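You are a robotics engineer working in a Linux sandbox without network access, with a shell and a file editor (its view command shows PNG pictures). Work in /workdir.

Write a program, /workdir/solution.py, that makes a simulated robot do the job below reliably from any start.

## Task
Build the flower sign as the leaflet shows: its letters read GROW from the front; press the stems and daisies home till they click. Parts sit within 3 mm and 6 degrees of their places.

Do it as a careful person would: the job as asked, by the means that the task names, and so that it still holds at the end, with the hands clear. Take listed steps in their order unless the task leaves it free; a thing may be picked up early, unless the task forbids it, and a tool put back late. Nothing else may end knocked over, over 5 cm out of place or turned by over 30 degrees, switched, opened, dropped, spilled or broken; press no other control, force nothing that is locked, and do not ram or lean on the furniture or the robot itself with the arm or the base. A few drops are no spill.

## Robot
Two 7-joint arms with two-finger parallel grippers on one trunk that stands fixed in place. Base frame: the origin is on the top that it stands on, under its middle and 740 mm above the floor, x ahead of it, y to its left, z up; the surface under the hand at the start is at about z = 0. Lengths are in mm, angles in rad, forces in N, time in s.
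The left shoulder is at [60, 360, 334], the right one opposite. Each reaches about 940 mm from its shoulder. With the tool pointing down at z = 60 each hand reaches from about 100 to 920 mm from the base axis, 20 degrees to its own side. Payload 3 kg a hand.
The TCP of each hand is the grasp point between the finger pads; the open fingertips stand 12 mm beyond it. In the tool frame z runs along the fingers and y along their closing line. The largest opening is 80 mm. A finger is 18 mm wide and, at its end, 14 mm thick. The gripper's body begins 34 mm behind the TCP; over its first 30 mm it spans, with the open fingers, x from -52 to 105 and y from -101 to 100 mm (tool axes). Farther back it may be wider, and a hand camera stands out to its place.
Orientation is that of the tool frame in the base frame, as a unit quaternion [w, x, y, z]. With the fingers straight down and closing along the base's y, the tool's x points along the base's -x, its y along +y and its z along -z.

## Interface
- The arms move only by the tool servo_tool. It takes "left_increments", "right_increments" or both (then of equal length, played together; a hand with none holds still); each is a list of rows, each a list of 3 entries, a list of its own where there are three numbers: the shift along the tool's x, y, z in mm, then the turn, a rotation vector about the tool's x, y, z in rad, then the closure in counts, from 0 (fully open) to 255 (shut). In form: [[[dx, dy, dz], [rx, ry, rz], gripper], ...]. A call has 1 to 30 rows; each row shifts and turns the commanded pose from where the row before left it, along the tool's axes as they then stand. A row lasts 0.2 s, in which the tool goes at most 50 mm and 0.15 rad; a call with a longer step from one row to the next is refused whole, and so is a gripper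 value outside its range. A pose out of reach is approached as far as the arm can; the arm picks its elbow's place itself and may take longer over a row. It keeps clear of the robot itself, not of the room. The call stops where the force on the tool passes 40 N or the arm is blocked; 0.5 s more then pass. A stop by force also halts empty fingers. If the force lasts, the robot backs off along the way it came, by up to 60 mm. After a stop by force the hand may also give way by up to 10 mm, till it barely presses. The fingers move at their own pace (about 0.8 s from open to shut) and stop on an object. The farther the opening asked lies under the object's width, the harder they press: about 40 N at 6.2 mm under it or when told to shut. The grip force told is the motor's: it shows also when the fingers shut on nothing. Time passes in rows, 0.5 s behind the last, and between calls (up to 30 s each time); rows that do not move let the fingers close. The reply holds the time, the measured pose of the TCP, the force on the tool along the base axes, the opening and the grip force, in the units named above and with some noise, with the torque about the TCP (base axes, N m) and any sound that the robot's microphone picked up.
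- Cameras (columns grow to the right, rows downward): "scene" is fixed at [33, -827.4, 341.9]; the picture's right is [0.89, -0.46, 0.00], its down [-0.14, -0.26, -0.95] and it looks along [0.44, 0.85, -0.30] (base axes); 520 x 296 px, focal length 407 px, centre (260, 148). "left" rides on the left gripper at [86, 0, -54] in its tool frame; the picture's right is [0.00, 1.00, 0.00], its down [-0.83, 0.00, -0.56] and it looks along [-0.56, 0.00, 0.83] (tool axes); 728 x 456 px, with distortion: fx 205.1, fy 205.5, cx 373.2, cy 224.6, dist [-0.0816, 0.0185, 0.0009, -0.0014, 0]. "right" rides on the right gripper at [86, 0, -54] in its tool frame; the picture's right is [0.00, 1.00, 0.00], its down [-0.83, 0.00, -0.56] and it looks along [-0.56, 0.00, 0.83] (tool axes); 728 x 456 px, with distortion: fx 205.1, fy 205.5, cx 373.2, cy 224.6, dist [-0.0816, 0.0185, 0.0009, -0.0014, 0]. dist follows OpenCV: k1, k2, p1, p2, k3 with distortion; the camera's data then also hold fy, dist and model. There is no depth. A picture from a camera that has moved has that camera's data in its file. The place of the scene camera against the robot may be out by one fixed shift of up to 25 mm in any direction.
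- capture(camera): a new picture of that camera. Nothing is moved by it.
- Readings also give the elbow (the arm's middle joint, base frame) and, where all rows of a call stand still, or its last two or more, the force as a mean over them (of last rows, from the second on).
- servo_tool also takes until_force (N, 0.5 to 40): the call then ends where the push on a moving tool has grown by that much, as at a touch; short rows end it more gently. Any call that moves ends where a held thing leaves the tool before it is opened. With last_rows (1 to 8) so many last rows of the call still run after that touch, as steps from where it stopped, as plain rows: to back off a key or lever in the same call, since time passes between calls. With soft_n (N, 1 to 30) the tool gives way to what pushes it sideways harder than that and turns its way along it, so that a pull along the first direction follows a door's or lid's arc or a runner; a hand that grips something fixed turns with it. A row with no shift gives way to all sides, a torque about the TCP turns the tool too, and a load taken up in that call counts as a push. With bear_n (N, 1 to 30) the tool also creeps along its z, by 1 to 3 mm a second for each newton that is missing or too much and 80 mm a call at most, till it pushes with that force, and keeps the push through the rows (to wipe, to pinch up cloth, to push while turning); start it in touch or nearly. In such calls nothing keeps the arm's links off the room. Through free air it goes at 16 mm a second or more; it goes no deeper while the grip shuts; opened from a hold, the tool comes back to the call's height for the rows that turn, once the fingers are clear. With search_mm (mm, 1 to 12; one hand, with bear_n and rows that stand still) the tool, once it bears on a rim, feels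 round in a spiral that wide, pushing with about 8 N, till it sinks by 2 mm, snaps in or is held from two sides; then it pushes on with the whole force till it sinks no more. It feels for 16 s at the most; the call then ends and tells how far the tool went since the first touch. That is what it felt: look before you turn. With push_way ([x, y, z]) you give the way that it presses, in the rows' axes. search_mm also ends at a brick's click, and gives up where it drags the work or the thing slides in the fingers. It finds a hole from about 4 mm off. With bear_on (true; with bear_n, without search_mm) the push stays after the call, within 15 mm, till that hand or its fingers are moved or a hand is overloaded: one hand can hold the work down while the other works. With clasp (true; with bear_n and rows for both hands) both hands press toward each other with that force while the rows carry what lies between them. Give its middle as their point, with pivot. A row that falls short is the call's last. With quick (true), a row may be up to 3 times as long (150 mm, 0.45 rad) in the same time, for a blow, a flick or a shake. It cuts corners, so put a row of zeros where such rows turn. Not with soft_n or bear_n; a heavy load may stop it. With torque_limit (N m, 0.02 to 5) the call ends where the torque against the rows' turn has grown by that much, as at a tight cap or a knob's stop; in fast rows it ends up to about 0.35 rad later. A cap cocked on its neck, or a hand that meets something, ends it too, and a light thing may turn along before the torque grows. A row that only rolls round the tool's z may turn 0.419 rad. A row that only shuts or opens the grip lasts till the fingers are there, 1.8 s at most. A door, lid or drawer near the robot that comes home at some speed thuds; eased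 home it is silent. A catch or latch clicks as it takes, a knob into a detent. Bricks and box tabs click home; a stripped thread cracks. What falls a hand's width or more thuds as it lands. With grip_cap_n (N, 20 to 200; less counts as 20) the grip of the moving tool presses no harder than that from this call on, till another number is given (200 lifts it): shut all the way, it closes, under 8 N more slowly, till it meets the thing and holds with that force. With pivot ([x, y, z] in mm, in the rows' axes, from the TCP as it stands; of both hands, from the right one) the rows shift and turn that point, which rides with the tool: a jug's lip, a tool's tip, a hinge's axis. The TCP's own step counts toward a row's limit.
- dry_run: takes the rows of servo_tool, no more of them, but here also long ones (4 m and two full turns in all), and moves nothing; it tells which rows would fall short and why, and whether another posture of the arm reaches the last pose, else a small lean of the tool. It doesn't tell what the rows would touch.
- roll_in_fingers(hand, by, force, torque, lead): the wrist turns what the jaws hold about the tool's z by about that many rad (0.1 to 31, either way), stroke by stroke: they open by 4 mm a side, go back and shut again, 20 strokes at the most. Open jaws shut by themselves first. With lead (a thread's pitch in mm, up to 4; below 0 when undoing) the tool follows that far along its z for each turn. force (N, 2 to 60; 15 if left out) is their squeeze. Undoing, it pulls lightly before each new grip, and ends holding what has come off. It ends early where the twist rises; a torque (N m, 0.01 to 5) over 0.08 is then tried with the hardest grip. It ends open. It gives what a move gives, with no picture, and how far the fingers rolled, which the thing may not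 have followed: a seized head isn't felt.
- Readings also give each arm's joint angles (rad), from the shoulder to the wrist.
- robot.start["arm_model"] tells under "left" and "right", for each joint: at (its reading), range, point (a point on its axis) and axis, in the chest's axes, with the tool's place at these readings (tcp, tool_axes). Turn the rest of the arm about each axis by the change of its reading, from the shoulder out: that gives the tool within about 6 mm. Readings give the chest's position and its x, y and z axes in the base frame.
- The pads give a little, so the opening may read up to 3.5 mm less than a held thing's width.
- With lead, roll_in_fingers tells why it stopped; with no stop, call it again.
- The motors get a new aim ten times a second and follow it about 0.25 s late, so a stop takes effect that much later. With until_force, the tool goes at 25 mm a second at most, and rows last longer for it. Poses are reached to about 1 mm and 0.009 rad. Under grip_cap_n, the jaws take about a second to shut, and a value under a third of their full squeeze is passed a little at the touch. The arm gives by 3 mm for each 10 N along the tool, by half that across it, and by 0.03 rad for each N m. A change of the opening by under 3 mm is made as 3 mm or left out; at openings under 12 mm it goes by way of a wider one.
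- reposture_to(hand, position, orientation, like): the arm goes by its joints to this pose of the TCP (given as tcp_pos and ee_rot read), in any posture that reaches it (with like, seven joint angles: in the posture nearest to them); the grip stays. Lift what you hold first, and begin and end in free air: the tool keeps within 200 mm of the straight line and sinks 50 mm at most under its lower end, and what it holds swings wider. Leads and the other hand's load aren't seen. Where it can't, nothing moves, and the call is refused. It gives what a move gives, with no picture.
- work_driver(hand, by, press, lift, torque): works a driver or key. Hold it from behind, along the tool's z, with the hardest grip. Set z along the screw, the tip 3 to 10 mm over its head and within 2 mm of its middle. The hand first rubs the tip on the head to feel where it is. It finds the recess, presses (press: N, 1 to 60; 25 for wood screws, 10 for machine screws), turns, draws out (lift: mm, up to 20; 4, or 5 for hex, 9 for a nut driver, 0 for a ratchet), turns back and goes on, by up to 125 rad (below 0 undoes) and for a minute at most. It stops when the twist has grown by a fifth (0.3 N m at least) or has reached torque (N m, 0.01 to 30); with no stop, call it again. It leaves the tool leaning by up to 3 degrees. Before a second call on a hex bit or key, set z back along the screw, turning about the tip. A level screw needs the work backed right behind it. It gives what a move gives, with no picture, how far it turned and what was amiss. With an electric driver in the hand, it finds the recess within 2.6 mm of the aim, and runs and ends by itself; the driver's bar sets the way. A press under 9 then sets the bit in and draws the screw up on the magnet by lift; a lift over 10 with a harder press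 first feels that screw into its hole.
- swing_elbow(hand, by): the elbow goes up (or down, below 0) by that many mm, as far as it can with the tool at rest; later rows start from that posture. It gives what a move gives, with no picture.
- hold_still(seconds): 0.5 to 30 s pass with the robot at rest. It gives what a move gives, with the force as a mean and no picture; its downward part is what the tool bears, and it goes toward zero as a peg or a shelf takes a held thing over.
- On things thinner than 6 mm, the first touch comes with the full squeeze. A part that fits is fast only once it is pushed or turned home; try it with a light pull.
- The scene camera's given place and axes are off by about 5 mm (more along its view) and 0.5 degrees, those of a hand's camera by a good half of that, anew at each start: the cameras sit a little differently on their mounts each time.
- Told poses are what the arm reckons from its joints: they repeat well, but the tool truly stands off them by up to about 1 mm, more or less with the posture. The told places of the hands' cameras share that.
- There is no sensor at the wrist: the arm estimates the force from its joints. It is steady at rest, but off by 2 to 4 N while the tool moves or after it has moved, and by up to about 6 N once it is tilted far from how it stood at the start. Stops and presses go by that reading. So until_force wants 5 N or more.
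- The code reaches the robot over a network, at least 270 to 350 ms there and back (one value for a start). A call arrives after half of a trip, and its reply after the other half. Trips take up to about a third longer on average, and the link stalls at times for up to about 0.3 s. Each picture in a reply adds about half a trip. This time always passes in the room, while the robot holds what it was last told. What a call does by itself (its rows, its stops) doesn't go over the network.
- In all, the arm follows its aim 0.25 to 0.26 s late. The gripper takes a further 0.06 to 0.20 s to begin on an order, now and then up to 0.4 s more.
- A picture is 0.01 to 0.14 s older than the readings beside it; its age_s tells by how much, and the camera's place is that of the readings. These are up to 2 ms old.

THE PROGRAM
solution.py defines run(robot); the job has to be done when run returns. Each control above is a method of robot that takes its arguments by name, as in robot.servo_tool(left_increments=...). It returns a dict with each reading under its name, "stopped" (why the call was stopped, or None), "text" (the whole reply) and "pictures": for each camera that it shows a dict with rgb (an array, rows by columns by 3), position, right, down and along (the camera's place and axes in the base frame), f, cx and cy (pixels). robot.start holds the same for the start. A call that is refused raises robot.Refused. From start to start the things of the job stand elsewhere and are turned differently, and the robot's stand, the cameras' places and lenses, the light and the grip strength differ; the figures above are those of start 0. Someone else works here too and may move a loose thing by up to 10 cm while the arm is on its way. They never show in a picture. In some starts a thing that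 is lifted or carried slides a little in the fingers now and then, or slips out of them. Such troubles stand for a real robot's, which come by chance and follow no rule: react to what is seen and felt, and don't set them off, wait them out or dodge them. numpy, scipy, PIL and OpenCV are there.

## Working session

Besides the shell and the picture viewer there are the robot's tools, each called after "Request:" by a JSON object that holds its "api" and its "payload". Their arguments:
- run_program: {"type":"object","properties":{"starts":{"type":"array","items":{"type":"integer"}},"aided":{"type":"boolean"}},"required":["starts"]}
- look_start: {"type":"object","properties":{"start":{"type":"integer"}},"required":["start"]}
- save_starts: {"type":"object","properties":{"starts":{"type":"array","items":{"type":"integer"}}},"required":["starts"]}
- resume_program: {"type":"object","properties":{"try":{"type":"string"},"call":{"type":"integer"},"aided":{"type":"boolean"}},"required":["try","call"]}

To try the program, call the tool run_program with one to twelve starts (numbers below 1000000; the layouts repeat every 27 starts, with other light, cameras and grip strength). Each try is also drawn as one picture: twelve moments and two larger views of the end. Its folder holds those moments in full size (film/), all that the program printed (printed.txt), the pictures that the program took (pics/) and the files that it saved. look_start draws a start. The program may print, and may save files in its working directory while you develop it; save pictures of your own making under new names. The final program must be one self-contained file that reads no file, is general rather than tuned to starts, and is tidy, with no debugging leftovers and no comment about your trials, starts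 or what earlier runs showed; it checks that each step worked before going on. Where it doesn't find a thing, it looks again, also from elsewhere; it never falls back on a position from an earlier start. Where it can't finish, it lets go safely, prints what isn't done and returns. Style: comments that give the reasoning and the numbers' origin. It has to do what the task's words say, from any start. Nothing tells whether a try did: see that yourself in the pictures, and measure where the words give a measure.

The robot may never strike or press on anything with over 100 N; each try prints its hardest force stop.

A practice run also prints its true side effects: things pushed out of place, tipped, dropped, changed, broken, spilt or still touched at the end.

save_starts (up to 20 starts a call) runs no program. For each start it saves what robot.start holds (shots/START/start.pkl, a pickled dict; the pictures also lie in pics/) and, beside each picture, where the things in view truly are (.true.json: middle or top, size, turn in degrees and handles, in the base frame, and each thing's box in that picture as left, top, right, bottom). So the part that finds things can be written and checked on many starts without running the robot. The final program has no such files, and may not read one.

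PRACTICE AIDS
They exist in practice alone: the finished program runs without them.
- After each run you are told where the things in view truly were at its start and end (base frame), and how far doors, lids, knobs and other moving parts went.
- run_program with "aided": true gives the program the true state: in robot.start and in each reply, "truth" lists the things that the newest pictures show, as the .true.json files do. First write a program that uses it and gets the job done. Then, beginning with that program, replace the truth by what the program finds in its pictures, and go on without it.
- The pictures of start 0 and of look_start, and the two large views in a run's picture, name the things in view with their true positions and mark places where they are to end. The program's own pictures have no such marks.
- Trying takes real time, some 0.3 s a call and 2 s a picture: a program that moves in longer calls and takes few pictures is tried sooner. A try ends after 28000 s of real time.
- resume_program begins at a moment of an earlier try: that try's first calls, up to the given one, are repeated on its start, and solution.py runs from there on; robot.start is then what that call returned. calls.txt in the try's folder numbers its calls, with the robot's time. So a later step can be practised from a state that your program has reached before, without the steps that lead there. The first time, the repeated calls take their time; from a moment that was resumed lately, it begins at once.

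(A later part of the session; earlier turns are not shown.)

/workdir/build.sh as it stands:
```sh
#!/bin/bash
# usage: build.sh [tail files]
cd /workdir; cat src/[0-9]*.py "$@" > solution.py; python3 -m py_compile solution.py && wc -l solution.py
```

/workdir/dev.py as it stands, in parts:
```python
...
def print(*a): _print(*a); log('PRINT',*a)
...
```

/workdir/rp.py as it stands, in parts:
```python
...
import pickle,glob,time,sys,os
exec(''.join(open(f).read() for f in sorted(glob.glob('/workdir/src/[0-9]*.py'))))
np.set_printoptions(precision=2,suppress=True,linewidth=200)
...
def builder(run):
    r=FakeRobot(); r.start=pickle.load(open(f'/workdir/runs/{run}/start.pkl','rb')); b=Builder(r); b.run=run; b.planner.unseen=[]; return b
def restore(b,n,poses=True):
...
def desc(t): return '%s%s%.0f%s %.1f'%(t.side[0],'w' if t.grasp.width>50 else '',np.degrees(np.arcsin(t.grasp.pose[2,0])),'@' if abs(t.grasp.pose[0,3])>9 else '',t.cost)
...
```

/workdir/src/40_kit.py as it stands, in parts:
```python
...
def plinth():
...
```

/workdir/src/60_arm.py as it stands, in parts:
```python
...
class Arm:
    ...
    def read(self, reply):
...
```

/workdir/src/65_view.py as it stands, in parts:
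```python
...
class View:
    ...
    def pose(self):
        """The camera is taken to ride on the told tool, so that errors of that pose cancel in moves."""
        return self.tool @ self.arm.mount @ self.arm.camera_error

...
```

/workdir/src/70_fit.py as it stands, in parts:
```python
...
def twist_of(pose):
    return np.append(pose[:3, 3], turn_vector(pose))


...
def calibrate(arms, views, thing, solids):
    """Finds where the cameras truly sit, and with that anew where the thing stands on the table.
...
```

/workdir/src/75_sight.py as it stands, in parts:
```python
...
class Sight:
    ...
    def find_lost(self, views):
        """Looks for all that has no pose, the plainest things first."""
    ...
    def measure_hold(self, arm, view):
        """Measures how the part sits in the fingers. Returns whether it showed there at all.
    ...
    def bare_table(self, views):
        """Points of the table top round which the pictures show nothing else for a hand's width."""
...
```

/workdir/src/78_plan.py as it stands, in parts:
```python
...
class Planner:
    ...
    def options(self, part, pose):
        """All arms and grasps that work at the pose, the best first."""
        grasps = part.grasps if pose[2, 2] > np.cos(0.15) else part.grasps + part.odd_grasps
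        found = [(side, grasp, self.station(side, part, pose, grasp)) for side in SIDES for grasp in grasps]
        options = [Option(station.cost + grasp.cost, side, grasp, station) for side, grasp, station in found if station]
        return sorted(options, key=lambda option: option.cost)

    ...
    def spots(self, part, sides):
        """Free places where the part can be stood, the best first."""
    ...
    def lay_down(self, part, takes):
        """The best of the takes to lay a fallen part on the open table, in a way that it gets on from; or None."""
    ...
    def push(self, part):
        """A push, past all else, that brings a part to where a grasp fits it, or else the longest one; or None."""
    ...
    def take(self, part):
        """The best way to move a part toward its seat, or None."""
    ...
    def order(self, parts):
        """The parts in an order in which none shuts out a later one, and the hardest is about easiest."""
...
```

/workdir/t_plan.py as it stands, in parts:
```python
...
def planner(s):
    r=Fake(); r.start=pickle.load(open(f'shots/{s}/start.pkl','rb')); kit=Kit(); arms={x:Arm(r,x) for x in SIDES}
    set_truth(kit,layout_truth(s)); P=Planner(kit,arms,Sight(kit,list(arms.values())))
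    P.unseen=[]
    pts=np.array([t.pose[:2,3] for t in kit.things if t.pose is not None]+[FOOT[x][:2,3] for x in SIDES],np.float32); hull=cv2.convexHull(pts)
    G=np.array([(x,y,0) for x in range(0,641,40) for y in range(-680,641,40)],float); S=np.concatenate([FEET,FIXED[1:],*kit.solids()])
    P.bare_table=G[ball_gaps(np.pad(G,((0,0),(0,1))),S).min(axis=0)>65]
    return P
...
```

```bash
cd /workdir && ls runs | tail -12 && cat > t90.py <<'EOF'
import sys
exec(open('rp.py').read().replace('/workdir/src/',sys.argv[1]))
b=builder('033_start111')
views=[restore(b,n,poses=False) for n in range(6)]
for a in b.arms.values(): a.camera_error=np.eye(4)
t=time.time(); print(b.sight.calibrate(views),b.kit.plinth.pose[:3,3],[twist_of(a.camera_error)*[1,1,1,57,57,57] for a in b.arms.values()])
b.sight.find_lost(views); print({t.name[:7]:None if t.pose is None else t.pose[:2,3].round(1).tolist() for t in b.kit.things},time.time()-t)
b.planner.bare_table=b.sight.bare_table(views); print(len(b.planner.bare_table))
print([p.name for p in b.planner.order(b.kit.letters)], desc(b.planner.take(b.kit.letters[0])))
p=b.kit.pots[0]; print(len(b.planner.spots(p,['left'])),len(b.planner.spots(b.kit.stems[0],['left'])),len(b.planner.spots(b.kit.letters[0],['left'])))
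k=b.planner.push(p); print(k and k.spot.pose[:3,3])
k=b.planner.lay_down(p,b.planner.options(p,p.pose)); print(k and k.spot.pose[:3,3])
for n in range(10,60):
    v=restore(b,n)
    if v.arm.part is not None: print(n,v.arm.part.name,b.sight.measure_hold(v.arm,v),v.arm.hold[:3,3],end='; ')
EOF
export OMP_NUM_THREADS=1; timeout 500 python3 t90.py /workdir/src/ > a.txt 2>&1 & timeout 500 python3 t90.py /workdir/src_bak7/ > b.txt 2>&1; wait; cat a.txt; echo; diff a.txt b.txt;  cat o1.txt o2.txt | cut -c1-200 | grep -E '^(2[0-9]|1[2-4]|7) '
```

```text
033_start111
033_start115
033_start119
033_start122
033_start139
033_start141
033_start143
033_start144
033_start147
033_start148
033_start152
033_start155
True [209.22 136.65   0.  ] [array([ 1.46,  1.33, -1.93,  0.08,  0.06,  0.23]), array([ 4.33, -2.2 ,  2.94, -0.1 , -0.26,  0.21])]
{'plinth': [209.2, 136.6], 'letter ': [283.3, 483.8], 'flower ': [319.2, -166.0], 'leaflet': [553.0, 292.8], 'G': [323.4, 438.3], 'R': [252.9, 432.8], 'O': [242.9, 527.0], 'W': [313.2, 531.3], 'long st': [359.4, -203.8], 'short s': [359.4, -123.9], 'pot for': [424.1, -258.0], 'white d': [368.9, -35.8], 'purple ': [444.3, -128.7]} 44.07901167869568
211
['G', 'O', 'W', 'R'] r-12 2.6
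12 1 22
[ 249.23 -383.55    0.22]
[213.69 800.    15.87]
14 G True [14.01  0.16 65.07]; 15 G True [14.14  0.17 65.06]; 19 G True [18.51  0.25 59.35]; 20 G True [18.59  0.25 59.35]; 21 G True [18.58  0.23 59.39]; 26 O True [-26.94   0.01  60.01]; 27 O True [-26.99  -0.01  60.02]; 28 O True [-26.49  -0.07  60.16]; 33 W True [-9.93  0.07 44.82]; 34 W True [-10.03   0.04  44.8 ]; 35 W True [-9.97  0.03 44.87]; 40 R True [-53.94   0.02  37.66]; 41 R True [-53.97  -0.02  37.64]; 45 R True [-26.59   0.03  59.86]; 46 R True [-26.66  -0.01  59.91]; 47 R True [-27.24   0.    59.51]; 53 long stem True [-28.9   -0.65 108.83]; 54 long stem True [-28.58  -0.63 108.95]; 59 short stem True [ 0.39 -0.02 77.52]; 
2c2
< {'plinth': [209.2, 136.6], 'letter ': [283.3, 483.8], 'flower ': [319.2, -166.0], 'leaflet': [553.0, 292.8], 'G': [323.4, 438.3], 'R': [252.9, 432.8], 'O': [242.9, 527.0], 'W': [313.2, 531.3], 'long st': [359.4, -203.8], 'short s': [359.4, -123.9], 'pot for': [424.1, -258.0], 'white d': [368.9, -35.8], 'purple ': [444.3, -128.7]} 44.07901167869568
---
> {'plinth': [209.2, 136.6], 'letter ': [283.3, 483.8], 'flower ': [319.2, -166.0], 'leaflet': [553.0, 292.8], 'G': [323.4, 438.3], 'R': [252.9, 432.8], 'O': [242.9, 527.0], 'W': [313.2, 531.3], 'long st': [359.4, -203.8], 'short s': [359.4, -123.9], 'pot for': [424.1, -258.0], 'white d': [368.9, -35.8], 'purple ': [444.3, -128.7]} 36.39926505088806
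20 G l0 4.1 RELAYp | G rw-15 3.1 | R l60@ 5.5 | O l35 2.3 | W l24 1.5 | l l45 2.0 | s r0 0.1 | pl r0 3.2 RELAY | pl l45 2.3 | ps l45 1.6 | w r45 2.8 | p r0 0.9 56s 
21 W r0 0.7 | G r0 1.0 | O r0 0.4 | R r0 0.4 | s r0 0.5 | l r0 0.8 | ps l38 3.0 | pl l45 1.8 | p r30 2.9 | w l0 0.8 28s 
22 G l0 1.3 | R l12 1.6 | O r24 1.5 | W r12 1.0 | l r30 1.2 | s r15 0.6 | pl r45 1.9 | ps r45 1.6 | w l-15 2.0 | p r0 1.2 42s 
24 G r0 0.4 | W r0 0.8 | R r0 0.3 | O r0 0.3 | s r0 0.4 | l r0 0.7 | ps l60 3.7 | pl l45 2.3 | p l0 1.7 | w l0 1.0 48s 
12 R l12 3.2 | G l45 3.6 | O l24 1.7 | W l12 1.3 | l r15 1.5 | s r0 0.1 | pl l45 2.4 | ps l45 2.0 | w l-15 2.5 | p r0 0.9 60s 
13 G l0 0.8 | R l0 0.8 | O l0 1.1 | W l0 0.4 | l l0 0.9 | s l0 0.2 | pl l45 2.0 | ps r52 2.5 | w l0 1.4 | p r0 0.9 36s 
23 G r0 0.7 | W l0 1.3 | R r0 0.9 | O r-12 1.6 | l r45 1.7 | s l0 0.5 | pl l0 4.3 RELAY | pl l60 3.4 | ps l38 2.9 | w r15 1.4 | p l-15 2.2 83s 
```

```bash
cd /workdir && ./build.sh dev.py && cp -r src src_bak8
```

```text
2460 solution.py
```

Request:
{"api": "run_program", "payload": {"starts": [162,163,164,167,170,171,177,179,180,182,186,187]}}

```text
start 162: the program ran to its end; ended at 791 s after 399 calls; force stops 0; side effects: none; picture: runs/034_start162/film.png
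truly, at the start (base frame, mm): sign plinth middle [200.0, 52.0, 14.0], turned -94.0 degrees; gee letter middle [383.0, 225.0, 53.0], turned 92.0 degrees; ar letter middle [313.0, 224.0, 53.0], turned -88.0 degrees; oh letter middle [310.0, 319.0, 53.0], turned -88.0 degrees; double-u letter middle [380.0, 318.0, 53.0], turned -88.0 degrees; little pot middle [517.0, -256.0, 14.0], turned 56.0 degrees; little pot middle [390.0, -140.0, 14.0], turned -157.0 degrees; long stem middle [360.0, -305.0, 75.0], turned -90.0 degrees; daisy head middle [317.0, -392.0, 9.0], turned 162.0 degrees; short stem middle [360.0, -225.0, 57.0], turned -90.0 degrees; daisy head middle [237.0, -282.0, 9.0], turned -95.0 degrees; flower holder middle [320.0, -265.0, 14.0], turned -90.0 degrees; leaflet middle [557.0, 9.0, 133.0], turned -91.0 degrees; pencil middle [600.0, -500.0, 4.0], turned -50.0 degrees
truly, at the end (base frame, mm): sign plinth middle [200.0, 52.0, 14.0], turned -94.0 degrees; gee letter middle [208.0, 161.0, 60.0], turned -94.0 degrees; ar letter middle [203.0, 92.0, 60.0], turned -94.0 degrees; oh letter middle [198.0, 23.0, 60.0], turned 86.0 degrees; double-u letter middle [193.0, -50.0, 60.0], turned 86.0 degrees; little pot middle [187.0, -122.0, 42.0], turned 136.0 degrees; little pot middle [213.0, 227.0, 42.0], turned 116.0 degrees; long stem middle [213.0, 227.0, 80.0], turned -15.0 degrees; daisy head middle [213.0, 227.0, 146.0], turned -76.0 degrees; short stem middle [187.0, -122.0, 62.0], turned -87.0 degrees; daisy head middle [187.0, -122.0, 111.0], turned -50.0 degrees
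The sign is built.

start 163: the program ran to its end; ended at 923 s after 435 calls; force stops 0; side effects: none; picture: runs/034_start163/film.png
truly, at the start (base frame, mm): sign plinth middle [298.0, 136.0, 14.0], turned 87.0 degrees; gee letter middle [314.0, 498.0, 53.0], turned 122.0 degrees; ar letter middle [254.0, 462.0, 53.0], turned -58.0 degrees; oh letter middle [204.0, 543.0, 53.0], turned -58.0 degrees; double-u letter middle [265.0, 577.0, 53.0], turned -58.0 degrees; little pot middle [50.0, -78.0, 14.0], turned 154.0 degrees; little pot middle [157.0, 3.0, 14.0], turned 116.0 degrees; long stem middle [350.0, -207.0, 75.0], turned -86.0 degrees; daisy head middle [341.0, -304.0, 9.0], turned 110.0 degrees; short stem middle [344.0, -127.0, 57.0], turned -86.0 degrees; daisy head middle [162.0, -262.0, 9.0], turned 99.0 degrees; leaflet middle [502.0, 281.0, 133.0], turned -99.0 degrees; letter holder middle [259.0, 522.0, 11.0], turned -58.0 degrees; flower holder middle [307.0, -170.0, 14.0], turned -86.0 degrees
truly, at the end (base frame, mm): sign plinth middle [298.0, 136.0, 14.0], turned 87.0 degrees; gee letter middle [293.0, 28.0, 60.0], turned 88.0 degrees; ar letter middle [296.0, 96.0, 60.0], turned 87.0 degrees; oh letter middle [300.0, 163.0, 60.0], turned 87.0 degrees; double-u letter middle [303.0, 240.0, 60.0], turned 87.0 degrees; little pot middle [290.0, -38.0, 42.0], turned 86.0 degrees; little pot middle [307.0, 311.0, 42.0], turned -129.0 degrees; long stem middle [290.0, -38.0, 80.0], turned -89.0 degrees; daisy head middle [290.0, -38.0, 146.0], turned 108.0 degrees; short stem middle [306.0, 311.0, 62.0], turned -79.0 degrees; daisy head middle [306.0, 311.0, 111.0], turned 97.0 degrees
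The sign is built.

start 164: the program ran to its end; ended at 881 s after 445 calls; force stops 0; side effects: none; picture: runs/034_start164/film.png
truly, at the start (base frame, mm): sign plinth middle [240.0, 70.0, 14.0], turned -90.0 degrees; gee letter middle [458.0, 365.0, 53.0], turned 96.0 degrees; ar letter middle [388.0, 359.0, 53.0], turned -84.0 degrees; oh letter middle [379.0, 454.0, 53.0], turned -84.0 degrees; double-u letter middle [449.0, 457.0, 53.0], turned -84.0 degrees; little pot middle [104.0, 54.0, 14.0], turned 137.0 degrees; little pot middle [343.0, -437.0, 14.0], turned 107.0 degrees; long stem middle [382.0, -282.0, 75.0], turned -80.0 degrees; daisy head middle [349.0, -101.0, 9.0], turned 116.0 degrees; short stem middle [368.0, -204.0, 57.0], turned -80.0 degrees; daisy head middle [154.0, -123.0, 9.0], turned 13.0 degrees; leaflet middle [548.0, 60.0, 133.0], turned -81.0 degrees; letter holder middle [418.0, 410.0, 11.0], turned -84.0 degrees; flower holder middle [336.0, -250.0, 14.0], turned -80.0 degrees
truly, at the end (base frame, mm): sign plinth middle [240.0, 70.0, 14.0], turned -90.0 degrees; gee letter middle [240.0, 179.0, 60.0], turned -90.0 degrees; ar letter middle [241.0, 110.0, 60.0], turned -90.0 degrees; oh letter middle [241.0, 41.0, 60.0], turned 90.0 degrees; double-u letter middle [241.0, -34.0, 60.0], turned -90.0 degrees; little pot middle [240.0, 245.0, 42.0], turned 66.0 degrees; little pot middle [242.0, -106.0, 42.0], turned 27.0 degrees; long stem middle [240.0, 245.0, 80.0], turned -93.0 degrees; daisy head middle [240.0, 245.0, 146.0], turned 118.0 degrees; short stem middle [241.0, -105.0, 62.0], turned -73.0 degrees; daisy head middle [241.0, -105.0, 111.0], turned -18.0 degrees
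Setback: the pot for the long stem slipped out of the fingers
The sign is built.

start 167: the program ran to its end; ended at 814 s after 379 calls; force stops 0; side effects: none; picture: runs/034_start167/film.png
truly, at the start (base frame, mm): sign plinth middle [240.0, -30.0, 14.0], turned -90.0 degrees; gee letter middle [325.0, 269.0, 53.0], turned 61.0 degrees; ar letter middle [265.0, 305.0, 53.0], turned -119.0 degrees; oh letter middle [312.0, 387.0, 53.0], turned -119.0 degrees; double-u letter middle [371.0, 350.0, 53.0], turned -119.0 degrees; little pot middle [342.0, -256.0, 14.0], turned 16.0 degrees; long stem middle [368.0, -442.0, 75.0], turned -89.0 degrees; short stem middle [367.0, -362.0, 57.0], turned -89.0 degrees; daisy head middle [341.0, -83.0, 9.0], turned 35.0 degrees; leaflet middle [548.0, -158.0, 133.0], turned -94.0 degrees; letter holder middle [319.0, 329.0, 11.0], turned -119.0 degrees; flower holder middle [327.0, -402.0, 14.0], turned -89.0 degrees
truly, at the end (base frame, mm): sign plinth middle [241.0, -30.0, 14.0], turned -90.0 degrees; gee letter middle [241.0, 79.0, 60.0], turned -90.0 degrees; ar letter middle [241.0, 10.0, 60.0], turned -90.0 degrees; oh letter middle [240.0, -60.0, 60.0], turned 90.0 degrees; double-u letter middle [240.0, -134.0, 60.0], turned 90.0 degrees; little pot middle [240.0, -206.0, 42.0], turned 91.0 degrees; little pot middle [241.0, 144.0, 42.0], turned 48.0 degrees; long stem middle [241.0, 145.0, 80.0], turned -58.0 degrees; daisy head middle [241.0, 145.0, 146.0], turned -90.0 degrees; short stem middle [240.0, -205.0, 62.0], turned -74.0 degrees; daisy head middle [240.0, -205.0, 111.0], turned 54.0 degrees
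The sign is built.

start 170: the program ran to its end; ended at 1104 s after 503 calls; force stops 0; side effects: none; picture: runs/034_start170/film.png
truly, at the start (base frame, mm): sign plinth middle [90.0, -175.0, 14.0], turned 3.0 degrees; gee letter middle [173.0, -29.0, 53.0], turned 64.0 degrees; ar letter middle [110.0, 3.0, 53.0], turned -116.0 degrees; oh letter middle [152.0, 88.0, 53.0], turned -116.0 degrees; double-u letter middle [213.0, 55.0, 53.0], turned -116.0 degrees; little pot middle [289.0, -366.0, 14.0], turned -150.0 degrees; little pot middle [115.0, -549.0, 14.0], turned -150.0 degrees; long stem middle [310.0, -633.0, 75.0], turned -88.0 degrees; daisy head middle [378.0, -672.0, 9.0], turned 46.0 degrees; short stem middle [308.0, -553.0, 57.0], turned -88.0 degrees; daisy head middle [192.0, -732.0, 9.0], turned 44.0 degrees; leaflet middle [457.0, -186.0, 133.0], turned -91.0 degrees; flower holder middle [269.0, -594.0, 14.0], turned -88.0 degrees; pencil middle [550.0, -850.0, 4.0], turned -50.0 degrees; masking tape middle [550.0, 290.0, 13.0], turned -90.0 degrees
truly, at the end (base frame, mm): sign plinth middle [90.0, -175.0, 14.0], turned 3.0 degrees; gee letter middle [-19.0, -181.0, 60.0], turned 3.0 degrees; ar letter middle [49.0, -177.0, 60.0], turned 4.0 degrees; oh letter middle [117.0, -173.0, 60.0], turned 3.0 degrees; double-u letter middle [193.0, -168.0, 60.0], turned -177.0 degrees; little pot middle [265.0, -165.0, 42.0], turned -6.0 degrees; little pot middle [-85.0, -185.0, 42.0], turned 37.0 degrees; long stem middle [-85.0, -185.0, 80.0], turned 78.0 degrees; daisy head middle [-85.0, -185.0, 146.0], turned -102.0 degrees; short stem middle [264.0, -165.0, 62.0], turned -14.0 degrees; daisy head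 middle [264.0, -165.0, 111.0], turned 165.0 degrees
The sign is built.

start 171: the program ran to its end; ended at 989 s after 497 calls; force stops 0; side effects: none; picture: runs/034_start171/film.png
truly, at the start (base frame, mm): sign plinth middle [178.0, 192.0, 14.0], turned 4.0 degrees; gee letter middle [396.0, 350.0, 53.0], turned 97.0 degrees; ar letter middle [326.0, 343.0, 53.0], turned -83.0 degrees; oh letter middle [315.0, 437.0, 53.0], turned -83.0 degrees; double-u letter middle [385.0, 442.0, 53.0], turned -83.0 degrees; little pot middle [145.0, -248.0, 14.0], turned -43.0 degrees; little pot middle [154.0, 2.0, 14.0], turned -91.0 degrees; long stem middle [360.0, -205.0, 75.0], turned -90.0 degrees; daisy head middle [395.0, -28.0, 9.0], turned 158.0 degrees; short stem middle [360.0, -125.0, 57.0], turned -90.0 degrees; daisy head middle [411.0, -128.0, 9.0], turned -127.0 degrees; leaflet middle [557.0, 221.0, 133.0], turned -85.0 degrees; letter holder middle [355.0, 394.0, 11.0], turned -83.0 degrees; flower holder middle [320.0, -165.0, 14.0], turned -90.0 degrees; masking tape middle [600.0, 740.0, 13.0], turned -90.0 degrees
truly, at the end (base frame, mm): sign plinth middle [178.0, 192.0, 14.0], turned 4.0 degrees; gee letter middle [69.0, 184.0, 60.0], turned 4.0 degrees; ar letter middle [138.0, 189.0, 60.0], turned 4.0 degrees; oh letter middle [205.0, 194.0, 60.0], turned 4.0 degrees; double-u letter middle [281.0, 199.0, 60.0], turned -176.0 degrees; little pot middle [352.0, 205.0, 42.0], turned -134.0 degrees; little pot middle [4.0, 179.0, 42.0], turned 117.0 degrees; long stem middle [4.0, 179.0, 80.0], turned -111.0 degrees; daisy head middle [4.0, 179.0, 146.0], turned -121.0 degrees; short stem middle [353.0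, 204.0, 62.0], turned -55.0 degrees; daisy head middle [353.0, 204.0, 111.0], turned -113.0 degrees
Setback: the short stem does not show at its place
Setback: the left arm's move was refused: it found no way there; nothing moved
Setback: the left arm does not get down there with the pot for the long stem
Setback: the left arm does not get down there with the pot for the long stem
Setback: the left arm's move was refused: it found no way there; nothing moved
The sign is built.

start 177: the program ran to its end; ended at 1208 s after 523 calls; force stops 0; side effects: none; picture: runs/034_start177/film.png
truly, at the start (base frame, mm): sign plinth middle [275.0, 258.0, 14.0], turned -92.0 degrees; gee letter middle [288.0, 611.0, 53.0], turned 115.0 degrees; ar letter middle [223.0, 583.0, 53.0], turned -65.0 degrees; oh letter middle [184.0, 669.0, 53.0], turned -65.0 degrees; double-u letter middle [249.0, 695.0, 53.0], turned -65.0 degrees; little pot middle [155.0, 265.0, 14.0], turned 124.0 degrees; little pot middle [48.0, 154.0, 14.0], turned 48.0 degrees; long stem middle [377.0, -139.0, 75.0], turned -117.0 degrees; daisy head middle [305.0, -136.0, 18.0], turned 94.0 degrees; short stem middle [413.0, -68.0, 57.0], turned -117.0 degrees; daisy head middle [472.0, -32.0, 9.0], turned -154.0 degrees; letter holder middle [235.0, 641.0, 11.0], turned -65.0 degrees; leaflet middle [476.0, 320.0, 133.0], turned -95.0 degrees; flower holder middle [359.0, -85.0, 14.0], turned -117.0 degrees
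truly, at the end (base frame, mm): sign plinth middle [276.0, 258.0, 14.0], turned -92.0 degrees; gee letter middle [280.0, 367.0, 60.0], turned -92.0 degrees; ar letter middle [278.0, 298.0, 60.0], turned -92.0 degrees; oh letter middle [275.0, 228.0, 60.0], turned 88.0 degrees; double-u letter middle [273.0, 155.0, 60.0], turned 88.0 degrees; little pot middle [271.0, 83.0, 42.0], turned 86.0 degrees; little pot middle [281.0, 432.0, 42.0], turned -151.0 degrees; daisy head middle [282.0, 433.0, 146.0], turned -2.0 degrees; short stem middle [270.0, 83.0, 62.0], turned -87.0 degrees; daisy head middle [270.0, 83.0, 111.0], turned -110.0 degrees
Setback: the left arm does not get down there with the G
Setback: the hand has too little room with the pot for the long stem
Setback: the pot for the long stem does not show at its place
The sign is built.

start 179: the program ran to its end; ended at 959 s after 467 calls; force stops 0; side effects: none; picture: runs/034_start179/film.png
truly, at the start (base frame, mm): sign plinth middle [249.0, -54.0, 14.0], turned -91.0 degrees; gee letter middle [316.0, 283.0, 53.0], turned 96.0 degrees; ar letter middle [246.0, 277.0, 53.0], turned -84.0 degrees; oh letter middle [237.0, 371.0, 53.0], turned -84.0 degrees; double-u letter middle [306.0, 375.0, 53.0], turned -84.0 degrees; little pot middle [149.0, -55.0, 14.0], turned -57.0 degrees; little pot middle [340.0, -32.0, 14.0], turned -143.0 degrees; long stem middle [446.0, -381.0, 75.0], turned -76.0 degrees; daisy head middle [378.0, -416.0, 19.0], turned 15.0 degrees; daisy head middle [127.0, -180.0, 9.0], turned 74.0 degrees; leaflet middle [521.0, 18.0, 133.0], turned -101.0 degrees; flower holder middle [398.0, -351.0, 14.0], turned -76.0 degrees
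truly, at the end (base frame, mm): sign plinth middle [249.0, -54.0, 14.0], turned -91.0 degrees; gee letter middle [251.0, 55.0, 60.0], turned -91.0 degrees; ar letter middle [250.0, -14.0, 60.0], turned -91.0 degrees; oh letter middle [249.0, -81.0, 60.0], turned -91.0 degrees; double-u letter middle [248.0, -157.0, 60.0], turned 89.0 degrees; little pot middle [251.0, 120.0, 42.0], turned -37.0 degrees; little pot middle [247.0, -229.0, 42.0], turned 16.0 degrees; daisy head middle [251.0, 121.0, 146.0], turned 144.0 degrees; short stem middle [247.0, -229.0, 62.0], turned -135.0 degrees; daisy head middle [247.0, -229.0, 111.0], turned 98.0 degrees
The sign is built.

start 180: the program ran to its end; ended at 1051 s after 515 calls; force stops 0; side effects: none; picture: runs/034_start180/film.png
truly, at the start (base frame, mm): sign plinth middle [247.0, 269.0, 14.0], turned -93.0 degrees; gee letter middle [305.0, 564.0, 53.0], turned 84.0 degrees; ar letter middle [235.0, 573.0, 53.0], turned -96.0 degrees; oh letter middle [246.0, 667.0, 53.0], turned -96.0 degrees; double-u letter middle [315.0, 657.0, 53.0], turned -96.0 degrees; little pot middle [131.0, -150.0, 14.0], turned 16.0 degrees; long stem middle [421.0, -32.0, 75.0], turned -87.0 degrees; daisy head middle [365.0, 258.0, 9.0], turned 26.0 degrees; short stem middle [417.0, 48.0, 57.0], turned -87.0 degrees; daisy head middle [393.0, 140.0, 9.0], turned 105.0 degrees; flower holder middle [379.0, 7.0, 14.0], turned -87.0 degrees; leaflet middle [544.0, 388.0, 133.0], turned -87.0 degrees; letter holder middle [275.0, 617.0, 11.0], turned -96.0 degrees
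truly, at the end (base frame, mm): sign plinth middle [247.0, 269.0, 14.0], turned -93.0 degrees; gee letter middle [253.0, 378.0, 60.0], turned -93.0 degrees; ar letter middle [249.0, 309.0, 60.0], turned -93.0 degrees; oh letter middle [245.0, 240.0, 60.0], turned 87.0 degrees; double-u letter middle [241.0, 166.0, 60.0], turned 87.0 degrees; little pot middle [238.0, 94.0, 42.0], turned -95.0 degrees; little pot middle [256.0, 443.0, 42.0], turned -109.0 degrees; long stem middle [257.0, 443.0, 80.0], turned 111.0 degrees; daisy head middle [257.0, 443.0, 146.0], turned 78.0 degrees; short stem middle [237.0, 94.0, 62.0], turned -65.0 degrees; daisy head middle [237.0, 94.0, 111.0], turned 114.0 degrees
The sign is built.

start 182: the program ran to its end; ended at 983 s after 477 calls; force stops 0; side effects: none; picture: runs/034_start182/film.png
truly, at the start (base frame, mm): sign plinth middle [226.0, 262.0, 14.0], turned -90.0 degrees; gee letter middle [271.0, 613.0, 53.0], turned 105.0 degrees; ar letter middle [204.0, 596.0, 53.0], turned -75.0 degrees; oh letter middle [178.0, 687.0, 53.0], turned -75.0 degrees; double-u letter middle [247.0, 703.0, 53.0], turned -75.0 degrees; little pot middle [363.0, 225.0, 14.0], turned 10.0 degrees; long stem middle [415.0, -70.0, 75.0], turned -100.0 degrees; short stem middle [429.0, 9.0, 57.0], turned -100.0 degrees; daisy head middle [347.0, -181.0, 9.0], turned 89.0 degrees; leaflet middle [541.0, 354.0, 133.0], turned -88.0 degrees; letter holder middle [225.0, 651.0, 11.0], turned -75.0 degrees; flower holder middle [383.0, -23.0, 14.0], turned -100.0 degrees
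truly, at the end (base frame, mm): sign plinth middle [227.0, 262.0, 14.0], turned -91.0 degrees; gee letter middle [228.0, 372.0, 60.0], turned -90.0 degrees; ar letter middle [227.0, 303.0, 60.0], turned -91.0 degrees; oh letter middle [226.0, 233.0, 60.0], turned 89.0 degrees; double-u letter middle [225.0, 159.0, 60.0], turned 89.0 degrees; little pot middle [225.0, 88.0, 42.0], turned 97.0 degrees; little pot middle [228.0, 437.0, 42.0], turned 151.0 degrees; long stem middle [229.0, 437.0, 80.0], turned 94.0 degrees; daisy head middle [229.0, 437.0, 146.0], turned -36.0 degrees; short stem middle [225.0, 87.0, 62.0], turned -70.0 degrees; daisy head middle [225.0, 87.0, 111.0], turned -163.0 degrees
Setback: the pot for the short stem does not show at its place
The sign is built.

start 186: the program ran to its end; ended at 799 s after 400 calls; force stops 0; side effects: none; picture: runs/034_start186/film.png
truly, at the start (base frame, mm): sign plinth middle [400.0, -1.0, 14.0], turned 91.0 degrees; gee letter middle [463.0, -322.0, 53.0], turned -94.0 degrees; ar letter middle [533.0, -329.0, 53.0], turned 86.0 degrees; oh letter middle [526.0, -423.0, 53.0], turned 86.0 degrees; double-u letter middle [456.0, -415.0, 53.0], turned 86.0 degrees; little pot middle [179.0, 337.0, 14.0], turned -41.0 degrees; little pot middle [354.0, 468.0, 14.0], turned -133.0 degrees; long stem middle [299.0, 347.0, 75.0], turned 95.0 degrees; daisy head middle [500.0, 73.0, 9.0], turned -140.0 degrees; short stem middle [306.0, 267.0, 57.0], turned 95.0 degrees; daisy head middle [278.0, 452.0, 9.0], turned 89.0 degrees; letter holder middle [494.0, -374.0, 11.0], turned 86.0 degrees; leaflet middle [212.0, -59.0, 133.0], turned 92.0 degrees; flower holder middle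 [342.0, 311.0, 14.0], turned 95.0 degrees
truly, at the end (base frame, mm): sign plinth middle [401.0, -1.0, 14.0], turned 91.0 degrees; gee letter middle [403.0, -110.0, 60.0], turned 91.0 degrees; ar letter middle [402.0, -42.0, 60.0], turned 91.0 degrees; oh letter middle [401.0, 25.0, 60.0], turned 91.0 degrees; double-u letter middle [399.0, 102.0, 60.0], turned -89.0 degrees; little pot middle [398.0, 173.0, 42.0], turned 30.0 degrees; little pot middle [404.0, -176.0, 42.0], turned 34.0 degrees; long stem middle [404.0, -176.0, 80.0], turned 35.0 degrees; daisy head middle [404.0, -176.0, 146.0], turned -162.0 degrees; short stem middle [398.0, 174.0, 62.0], turned 110.0 degrees; daisy head middle [398.0, 174.0, 111.0], turned 1.0 degrees
The sign is built.

start 187: the program ran to its end; ended at 1029 s after 496 calls; force stops 0; side effects: none; picture: runs/034_start187/film.png
truly, at the start (base frame, mm): sign plinth middle [216.0, 244.0, 14.0], turned -104.0 degrees; gee letter middle [279.0, 604.0, 53.0], turned 102.0 degrees; ar letter middle [211.0, 591.0, 53.0], turned -78.0 degrees; oh letter middle [191.0, 684.0, 53.0], turned -78.0 degrees; double-u letter middle [260.0, 695.0, 53.0], turned -78.0 degrees; little pot middle [400.0, 191.0, 14.0], turned 128.0 degrees; little pot middle [568.0, -29.0, 14.0], turned -10.0 degrees; long stem middle [266.0, -130.0, 75.0], turned -114.0 degrees; daisy head middle [454.0, -10.0, 9.0], turned -76.0 degrees; short stem middle [299.0, -57.0, 57.0], turned -114.0 degrees; daisy head middle [194.0, -22.0, 9.0], turned -103.0 degrees; leaflet middle [566.0, 385.0, 133.0], turned -96.0 degrees; letter holder middle [235.0, 645.0, 11.0], turned -78.0 degrees; flower holder middle [246.0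, -77.0, 14.0], turned -114.0 degrees; pencil middle [600.0, -300.0, 4.0], turned -50.0 degrees
truly, at the end (base frame, mm): sign plinth middle [216.0, 244.0, 14.0], turned -104.0 degrees; gee letter middle [242.0, 349.0, 60.0], turned -104.0 degrees; ar letter middle [225.0, 283.0, 60.0], turned -104.0 degrees; oh letter middle [209.0, 215.0, 60.0], turned 76.0 degrees; double-u letter middle [190.0, 143.0, 60.0], turned 76.0 degrees; little pot middle [173.0, 74.0, 42.0], turned 179.0 degrees; little pot middle [258.0, 413.0, 42.0], turned 166.0 degrees; long stem middle [258.0, 413.0, 80.0], turned 150.0 degrees; daisy head middle [258.0, 413.0, 146.0], turned 93.0 degrees; short stem middle [173.0, 74.0, 62.0], turned -28.0 degrees; daisy head middle [173.0, 74.0, 111.0], turned -147.0 degrees
The sign is built.
Felt to go home, but not seen there: W
```

```bash
cd /workdir; for r in runs/034_*; do echo "$r $(grep -c '^DIP' $r/log.txt) dips; $(grep '^PRESS' $r/log.txt | awk '{printf "%s/%s%s ",$2,$4,($5!=""?"c":"")}') $(tail -1 $r/log.txt)"; done; cat lf.sh lq.sh lg.sh; cat o1.txt o2.txt | cut -c1-200 | grep -E '^(25|26|14|7) '
```

```text
runs/034_start162 12 dips; 10/0.7 10/0.5 10/0.5 10/0.6 22/0.3c 22/0.3c 10/-0.2 10/0.5 22/-1.7c 22/-1.9c  END real 1786 cpu 143 clock 790 calls 399 pics 78
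runs/034_start163 12 dips; 10/0.5 10/0.7 10/0.8 10/0.7 22/1.4 34/-8.1c 22/0.3c 10/0.1 10/0.2 22/-2.6c 22/-2.2c  END real 1924 cpu 173 clock 922 calls 435 pics 82
runs/034_start164 14 dips; 10/0.7 10/1.0 10/0.7 10/0.2 22/0.6c 22/0.1c 10/0.2 10/0.3 22/-1.3c 22/-1.4c  END real 1879 cpu 155 clock 881 calls 445 pics 88
runs/034_start167 11 dips; 10/1.0 10/1.0 10/1.0 10/0.5 22/0.1c 22/0.3c 10/0.5 10/0.3 22/-1.2c 22/-0.7c  END real 1810 cpu 171 clock 814 calls 379 pics 79
runs/034_start170 17 dips; 10/0.7 10/0.8 10/0.8 10/0.4 22/-0.3c 22/1.4c 10/-0.2 10/-0.3 22/-1.0c 22/-1.7c  END real 2230 cpu 223 clock 1104 calls 503 pics 83
runs/034_start171 14 dips; 10/0.5 10/0.7 10/0.5 10/0.5 10/0.8 22/0.1c 22/-0.1c 10/-0.1 10/0.6 22/-1.0c 22/-1.1c  END real 2134 cpu 208 clock 989 calls 497 pics 93
runs/034_start177 16 dips; 10/0.6 10/1.3 10/0.8 10/0.9 22/0.4c 22/1.0c 10/-0.6 10/0.5 22/-2.1c 22/-1.1c  END real 2606 cpu 322 clock 1207 calls 523 pics 92
runs/034_start179 11 dips; 10/0.3 10/0.7 10/0.8 10/0.7 10/-0.0 22/-0.6c 22/0.1c 10/-0.0 10/0.3 22/-1.4c 22/-1.9c  END real 2030 cpu 203 clock 959 calls 467 pics 95
runs/034_start180 13 dips; 10/0.4 10/0.5 10/0.1 10/0.7 10/0.9 10/0.5 22/-0.5c 22/-0.2c 10/-0.1 10/0.5 22/-0.6c 22/-1.3c  END real 2213 cpu 213 clock 1051 calls 515 pics 98
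runs/034_start182 11 dips; 10/0.8 10/0.4 10/0.7 10/0.9 10/0.5 22/-0.2c 22/-0.0c 10/0.2 10/0.2 22/-1.6c 22/-2.0c  END real 2069 cpu 209 clock 982 calls 477 pics 89
runs/034_start186 14 dips; 10/0.7 10/0.8 10/0.4 10/0.6 22/-0.1c 22/-0.3c 10/0.3 10/0.6 22/-1.1c 22/-0.9c  END real 1902 cpu 167 clock 798 calls 400 pics 79
runs/034_start187 16 dips; 10/0.1 10/0.8 10/0.1 10/0.4 10/1.0 22/0.9 34/-6.4c 22/-0.3c 10/0.0 10/0.1 22/-0.7c 22/-2.1c  END real 2325 cpu 229 clock 1028 calls 496 pics 95
#!/bin/bash
# usage: lf.sh run 'start regex' nlines [occurrence] [width]
a=$(grep -n "$2" /workdir/runs/$1/log.txt | sed -n "${4:-1}p" | cut -d: -f1)
sed -n "$a,$((a+$3))p" /workdir/runs/$1/log.txt | sed "s/reposture_to {'hand': '\(.\)[a-z]*'} REFUSED.*/REF \1/; s/{'hand': '\(.\)[a-z]*'}/\1/; s/_increments//; s/until_force/uf/; s/ q \[[^]]*\]//; s/'stopped': .stopped in row [0-9]* ([a-z]* hand): the force on the tool changed[^}]*measured one./STOP/; s/'stopped': .stopped in row [0-9]* ([a-z]* hand): the force on the tool changed.*readings[^\"]*\"/STOP/; s/^ *//; s/  */ /g" | grep -v "dry . {'every\|^here" | cut -c1-${5:-170}
#!/bin/bash
# usage: lq.sh run from to : log between call numbers, with joints
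a=$(grep -n "^  #$2 " /workdir/runs/$1/log.txt | head -1 | cut -d: -f1); b=$(grep -n "^  #$3 " /workdir/runs/$1/log.txt | head -1 | cut -d: -f1)
sed -n "$a,${b:-\$}p" /workdir/runs/$1/log.txt | sed "s/reposture_to {'hand': '\(.\)[a-z]*'} REFUSED.*/REF \1/; s/{'hand': '\(.\)[a-z]*'}/\1/; s/_increments//; s/until_force/uf/; s/{.every row is in reach.: ..}/ok/" | cut -c1-${4:-230}
#!/bin/bash
# usage: lg.sh run [sed range] ; compact log
sed 's/ q \[[^]]*\]//; s/_increments//; s/until_force/uf/; s/{.every row is in reach.: ..}/ok/' /workdir/runs/$1/log.txt | sed -n "${2:-1,\$}p" | cut -c1-${3:-200}
25 R l12 5.2 RELAY | R rw0 2.1 | G l60@ 4.9 | O l45 2.5 | W l12 1.5 | l r30 1.7 | s r0 0.4 | pl l45 2.0 | ps r45 1.9 | w r-15 2.2 | p r0 1.0 47s 
26 G l0 2.0 | R l45 1.5 | O l12 1.3 | W l0 0.5 | l r30 1.6 | s l0 0.2 | pl l45 2.5 | ps l38 2.8 | w r0 1.1 | p r0 0.9 15s 
14 W r0@ 1.6 | O r0 0.8 | R r0 0.5 | G r0 0.6 | s r0 0.6 | l r0 0.4 | ps r45 4.0 | pl r45 2.5 | p r0 0.9 | w r0 1.2 40s 
7 W l30@ 2.6 | O l55 2.0 | R l75@ 4.0 | G l24 2.1 | s l15 1.2 | l l0 0.4 | ps r30 3.3 RELAY | ps l45 2.3 | pl l45 2.1 | p r0 1.2 | w l-30 6.5 336s 
```

View /workdir/runs/034_start187/film.png

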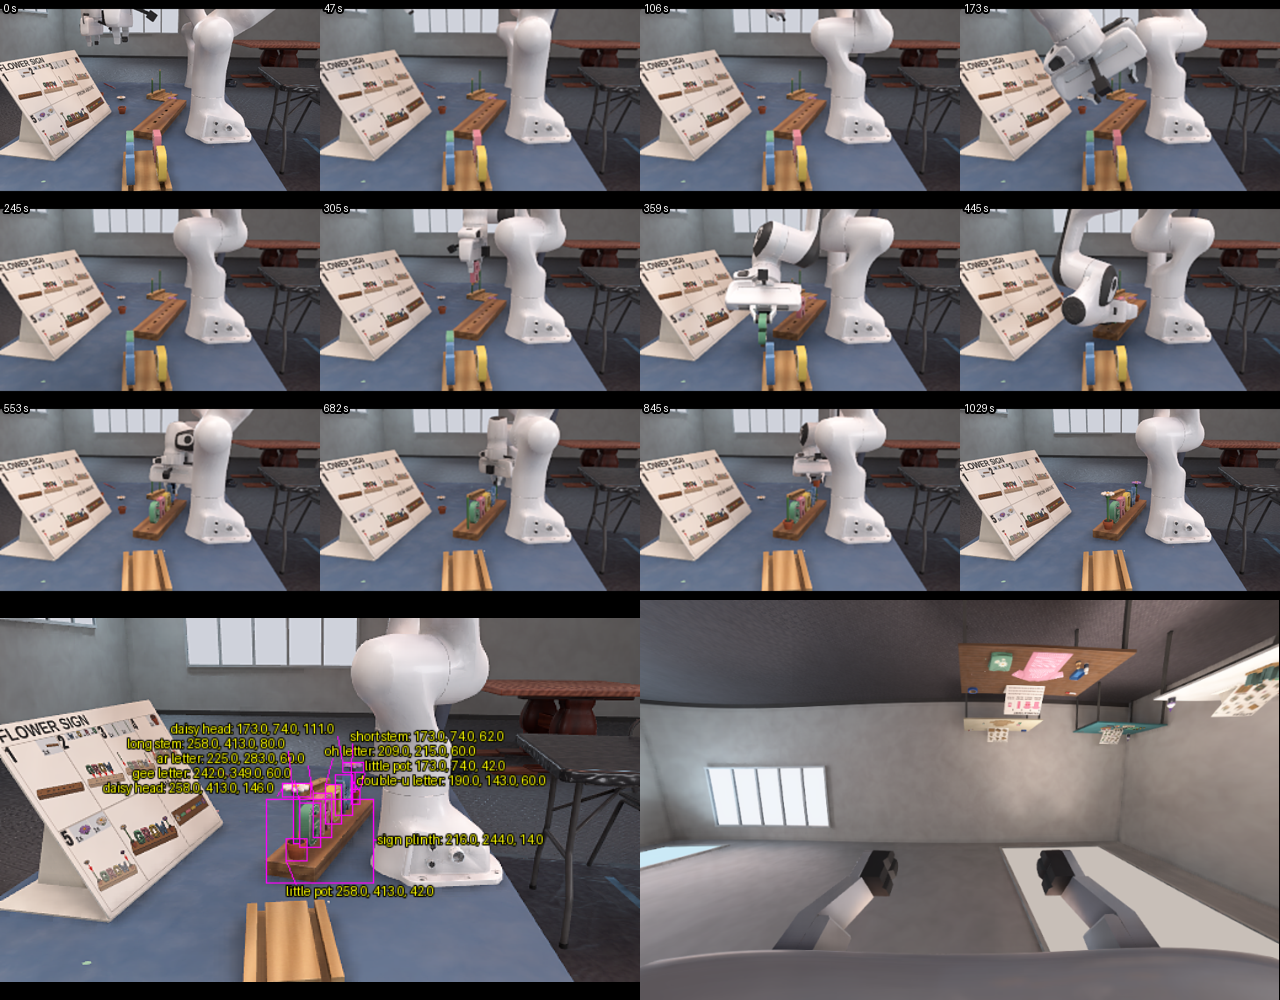

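```bash
cd /workdir && grep -n "seat W\|DOUBTED\|REVIEW [0-9]\|find W" runs/034_start187/log.txt | cut -c1-150; echo ---171; grep -n "^PRINT\|^===\|^ORDER" runs/034_start171/log.txt | cut -c1-150; echo ---177; grep -n "^PRINT\|^===\|^ORDER" runs/034_start177/log.txt | cut -c1-150
```

```text
39:   find W m 0.39 n 411 1.5s [260. 695.  21.] 
350:   seat W m 0.43 n 175 [ 0.5 -1.3  0.8 -0.9 -0.1 -0.1] True
352:REVIEW 4
361:   seat W m 0.28 n 163 [ 0.5 -0.   0.4 -0.5 -0.1  0.3] True
456:REVIEW 6
466:   seat W m 0.19 n 160 [-0.   0.   0.5 -0.  -0.1  0.2] True
474:   seat W m 0.21 n 165 [ 0.7 -0.6  0.7  0.1 -0.2 -0.6] True
479:   seat W m 0.20 n 123 [ 0.  -0.5  0.5  0.2 -0.1 -0.1] True
484:   seat W m 0.22 n 165 [ 0.7 -0.6  0.6  0.2 -0.2 -0.4] True
485:   seat W m 0.20 n 614 [ 0.8 -0.6  0.3 -0.1 -0.3 -0.5] True
486:   find W m 0.10 n 460 1.9s [195. 149.  21.] 
487:DOUBTED ['W']
575:REVIEW 8
585:   seat W m 0.27 n 162 [ 0.  -0.2  0.3 -0.4  0.  -0.2] True
675:REVIEW 8
683:   seat W m 0.20 n 161 [ 0.  -0.2  0.6  0.  -0.1  0.4] True
692:   seat W m 0.21 n 165 [ 0.8 -1.   0.5  0.5  0.  -0.5] True
697:   seat W m 0.20 n 125 [ 0.  -0.4  0.4  0.4 -0.2  0.2] True
703:   seat W m 0.20 n 168 [ 0.7 -1.2  0.3  0.6  0.1 -0.3] True
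704:   seat W m 0.20 n 616 [ 1.  -1.6  0.1  0.2 -0.1 -0.1] True
705:   find W m 0.15 n 505 2.5s [191. 138.  21.] 
706:DOUBTED ['W']
---171
56:ORDER ['G', 'R', 'O', 'W'] 5s
57:=== TAKE G r0 cost 3.1 RELAY real 697
73:=== PUT G ('spot', 'plinth', array([28.,  0., 28.]))
95:=== DONE
96:=== TAKE G rw0 cost 2.2  real 773
112:=== PUT G seat
139:=== DONE
140:=== TAKE R r-30@ cost 2.8  real 850
157:=== PUT R seat
183:=== DONE
184:=== TAKE O r-24 cost 1.6  real 944
201:=== PUT O seat
227:=== DONE
228:=== TAKE W l24 cost 1.8  real 1056
248:=== PUT W seat
278:=== DONE
291:ORDER ['long stem', 'short stem'] 2s
292:=== TAKE long stem r15 cost 1.2  real 1190
310:=== PUT long stem seat
335:=== DONE
336:=== TAKE short stem r15 cost 0.8  real 1296
343:PRINT Setback: the short stem does not show at its place
360:ORDER ['short stem'] 0s
361:=== TAKE short stem r0 cost 0.5  real 1330
377:=== PUT short stem seat
409:=== DONE
421:ORDER ['pot for the long stem', 'pot for the short stem'] 7s
422:=== TAKE pot for the long stem l60 cost 4.3  real 1441
433:PRINT Setback: the left arm's move was refused: it found no way there; nothing moved
434:ORDER ['pot for the long stem', 'pot for the short stem'] 11s
435:=== TAKE pot for the long stem l45 cost 3.5  real 1475
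450:=== PUT pot for the long stem seat
461:PRINT Setback: the left arm does not get down there with the pot for the long stem
462:=== PUT pot for the long stem seat
477:PRINT Setback: the left arm does not get down there with the pot for the long stem
478:=== PUT pot for the long stem ('spot', None, array([200., 800.,   0.]))
492:PRINT Setback: the left arm's move was refused: it found no way there; nothing moved
493:=== PUT pot for the long stem ('spot', None, array([200., 800.,   0.]))
512:=== DONE
513:ORDER ['pot for the long stem', 'pot for the short stem'] 13s
514:=== TAKE pot for the long stem l60 cost 4.0  real 1717
530:=== PUT pot for the long stem seat
557:=== DONE
558:=== TAKE pot for the short stem r52 cost 3.0  real 1829
579:=== PUT pot for the short stem seat
603:=== DONE
617:ORDER ['white daisy', 'purple daisy'] 1s
618:=== TAKE white daisy r-15 cost 1.3  real 1954
634:=== PUT white daisy seat
657:=== DONE
658:=== TAKE purple daisy r0 cost 1.0  real 2031
673:=== PUT purple daisy seat
696:=== DONE
713:PRINT The sign is built.
---177
79:ORDER ['G', 'R', 'O', 'W'] 32s
80:=== TAKE G l0 cost 3.2  real 862
98:=== PUT G seat
116:PRINT Setback: the left arm does not get down there with the G
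117:=== PUT G seat
155:=== DONE
156:ORDER ['R', 'O', 'W'] 16s
157:=== TAKE R l45 cost 4.2  real 1092
175:=== PUT R seat
221:=== DONE
222:=== TAKE O l24 cost 1.7  real 1268
238:=== PUT O seat
269:=== DONE
270:=== TAKE W l12 cost 1.3  real 1402
287:=== PUT W seat
317:=== DONE
334:ORDER ['long stem', 'short stem'] 1s
335:=== TAKE long stem l30 cost 1.7  real 1567
350:=== PUT long stem seat
381:=== DONE
382:=== TAKE short stem r0 cost 0.2  real 1680
401:=== PUT short stem seat
425:=== DONE
439:ORDER ['pot for the long stem', 'pot for the short stem'] 21s
440:=== TAKE pot for the long stem r-30 cost 9.7 RELAY real 1817
447:PRINT Setback: the hand has too little room with the pot for the long stem
448:ORDER ['pot for the long stem', 'pot for the short stem'] 15s
449:=== TAKE pot for the long stem l45 cost 3.1  real 1862
464:PRINT Setback: the pot for the long stem does not show at its place
480:ORDER ['pot for the long stem', 'pot for the short stem'] 17s
481:=== TAKE pot for the long stem l45 cost 2.3  real 1946
502:=== PUT pot for the long stem seat
536:=== DONE
537:=== TAKE pot for the short stem l52 cost 6.3  real 2147
556:=== PUT pot for the short stem seat
580:=== DONE
612:ORDER ['white daisy', 'purple daisy'] 1s
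613:=== TAKE white daisy l53 cost 2.8  real 2320
629:=== PUT white daisy seat
669:=== DONE
670:=== TAKE purple daisy r0 cost 1.0  real 2488
691:=== PUT purple daisy seat
715:=== DONE
734:PRINT The sign is built.
```

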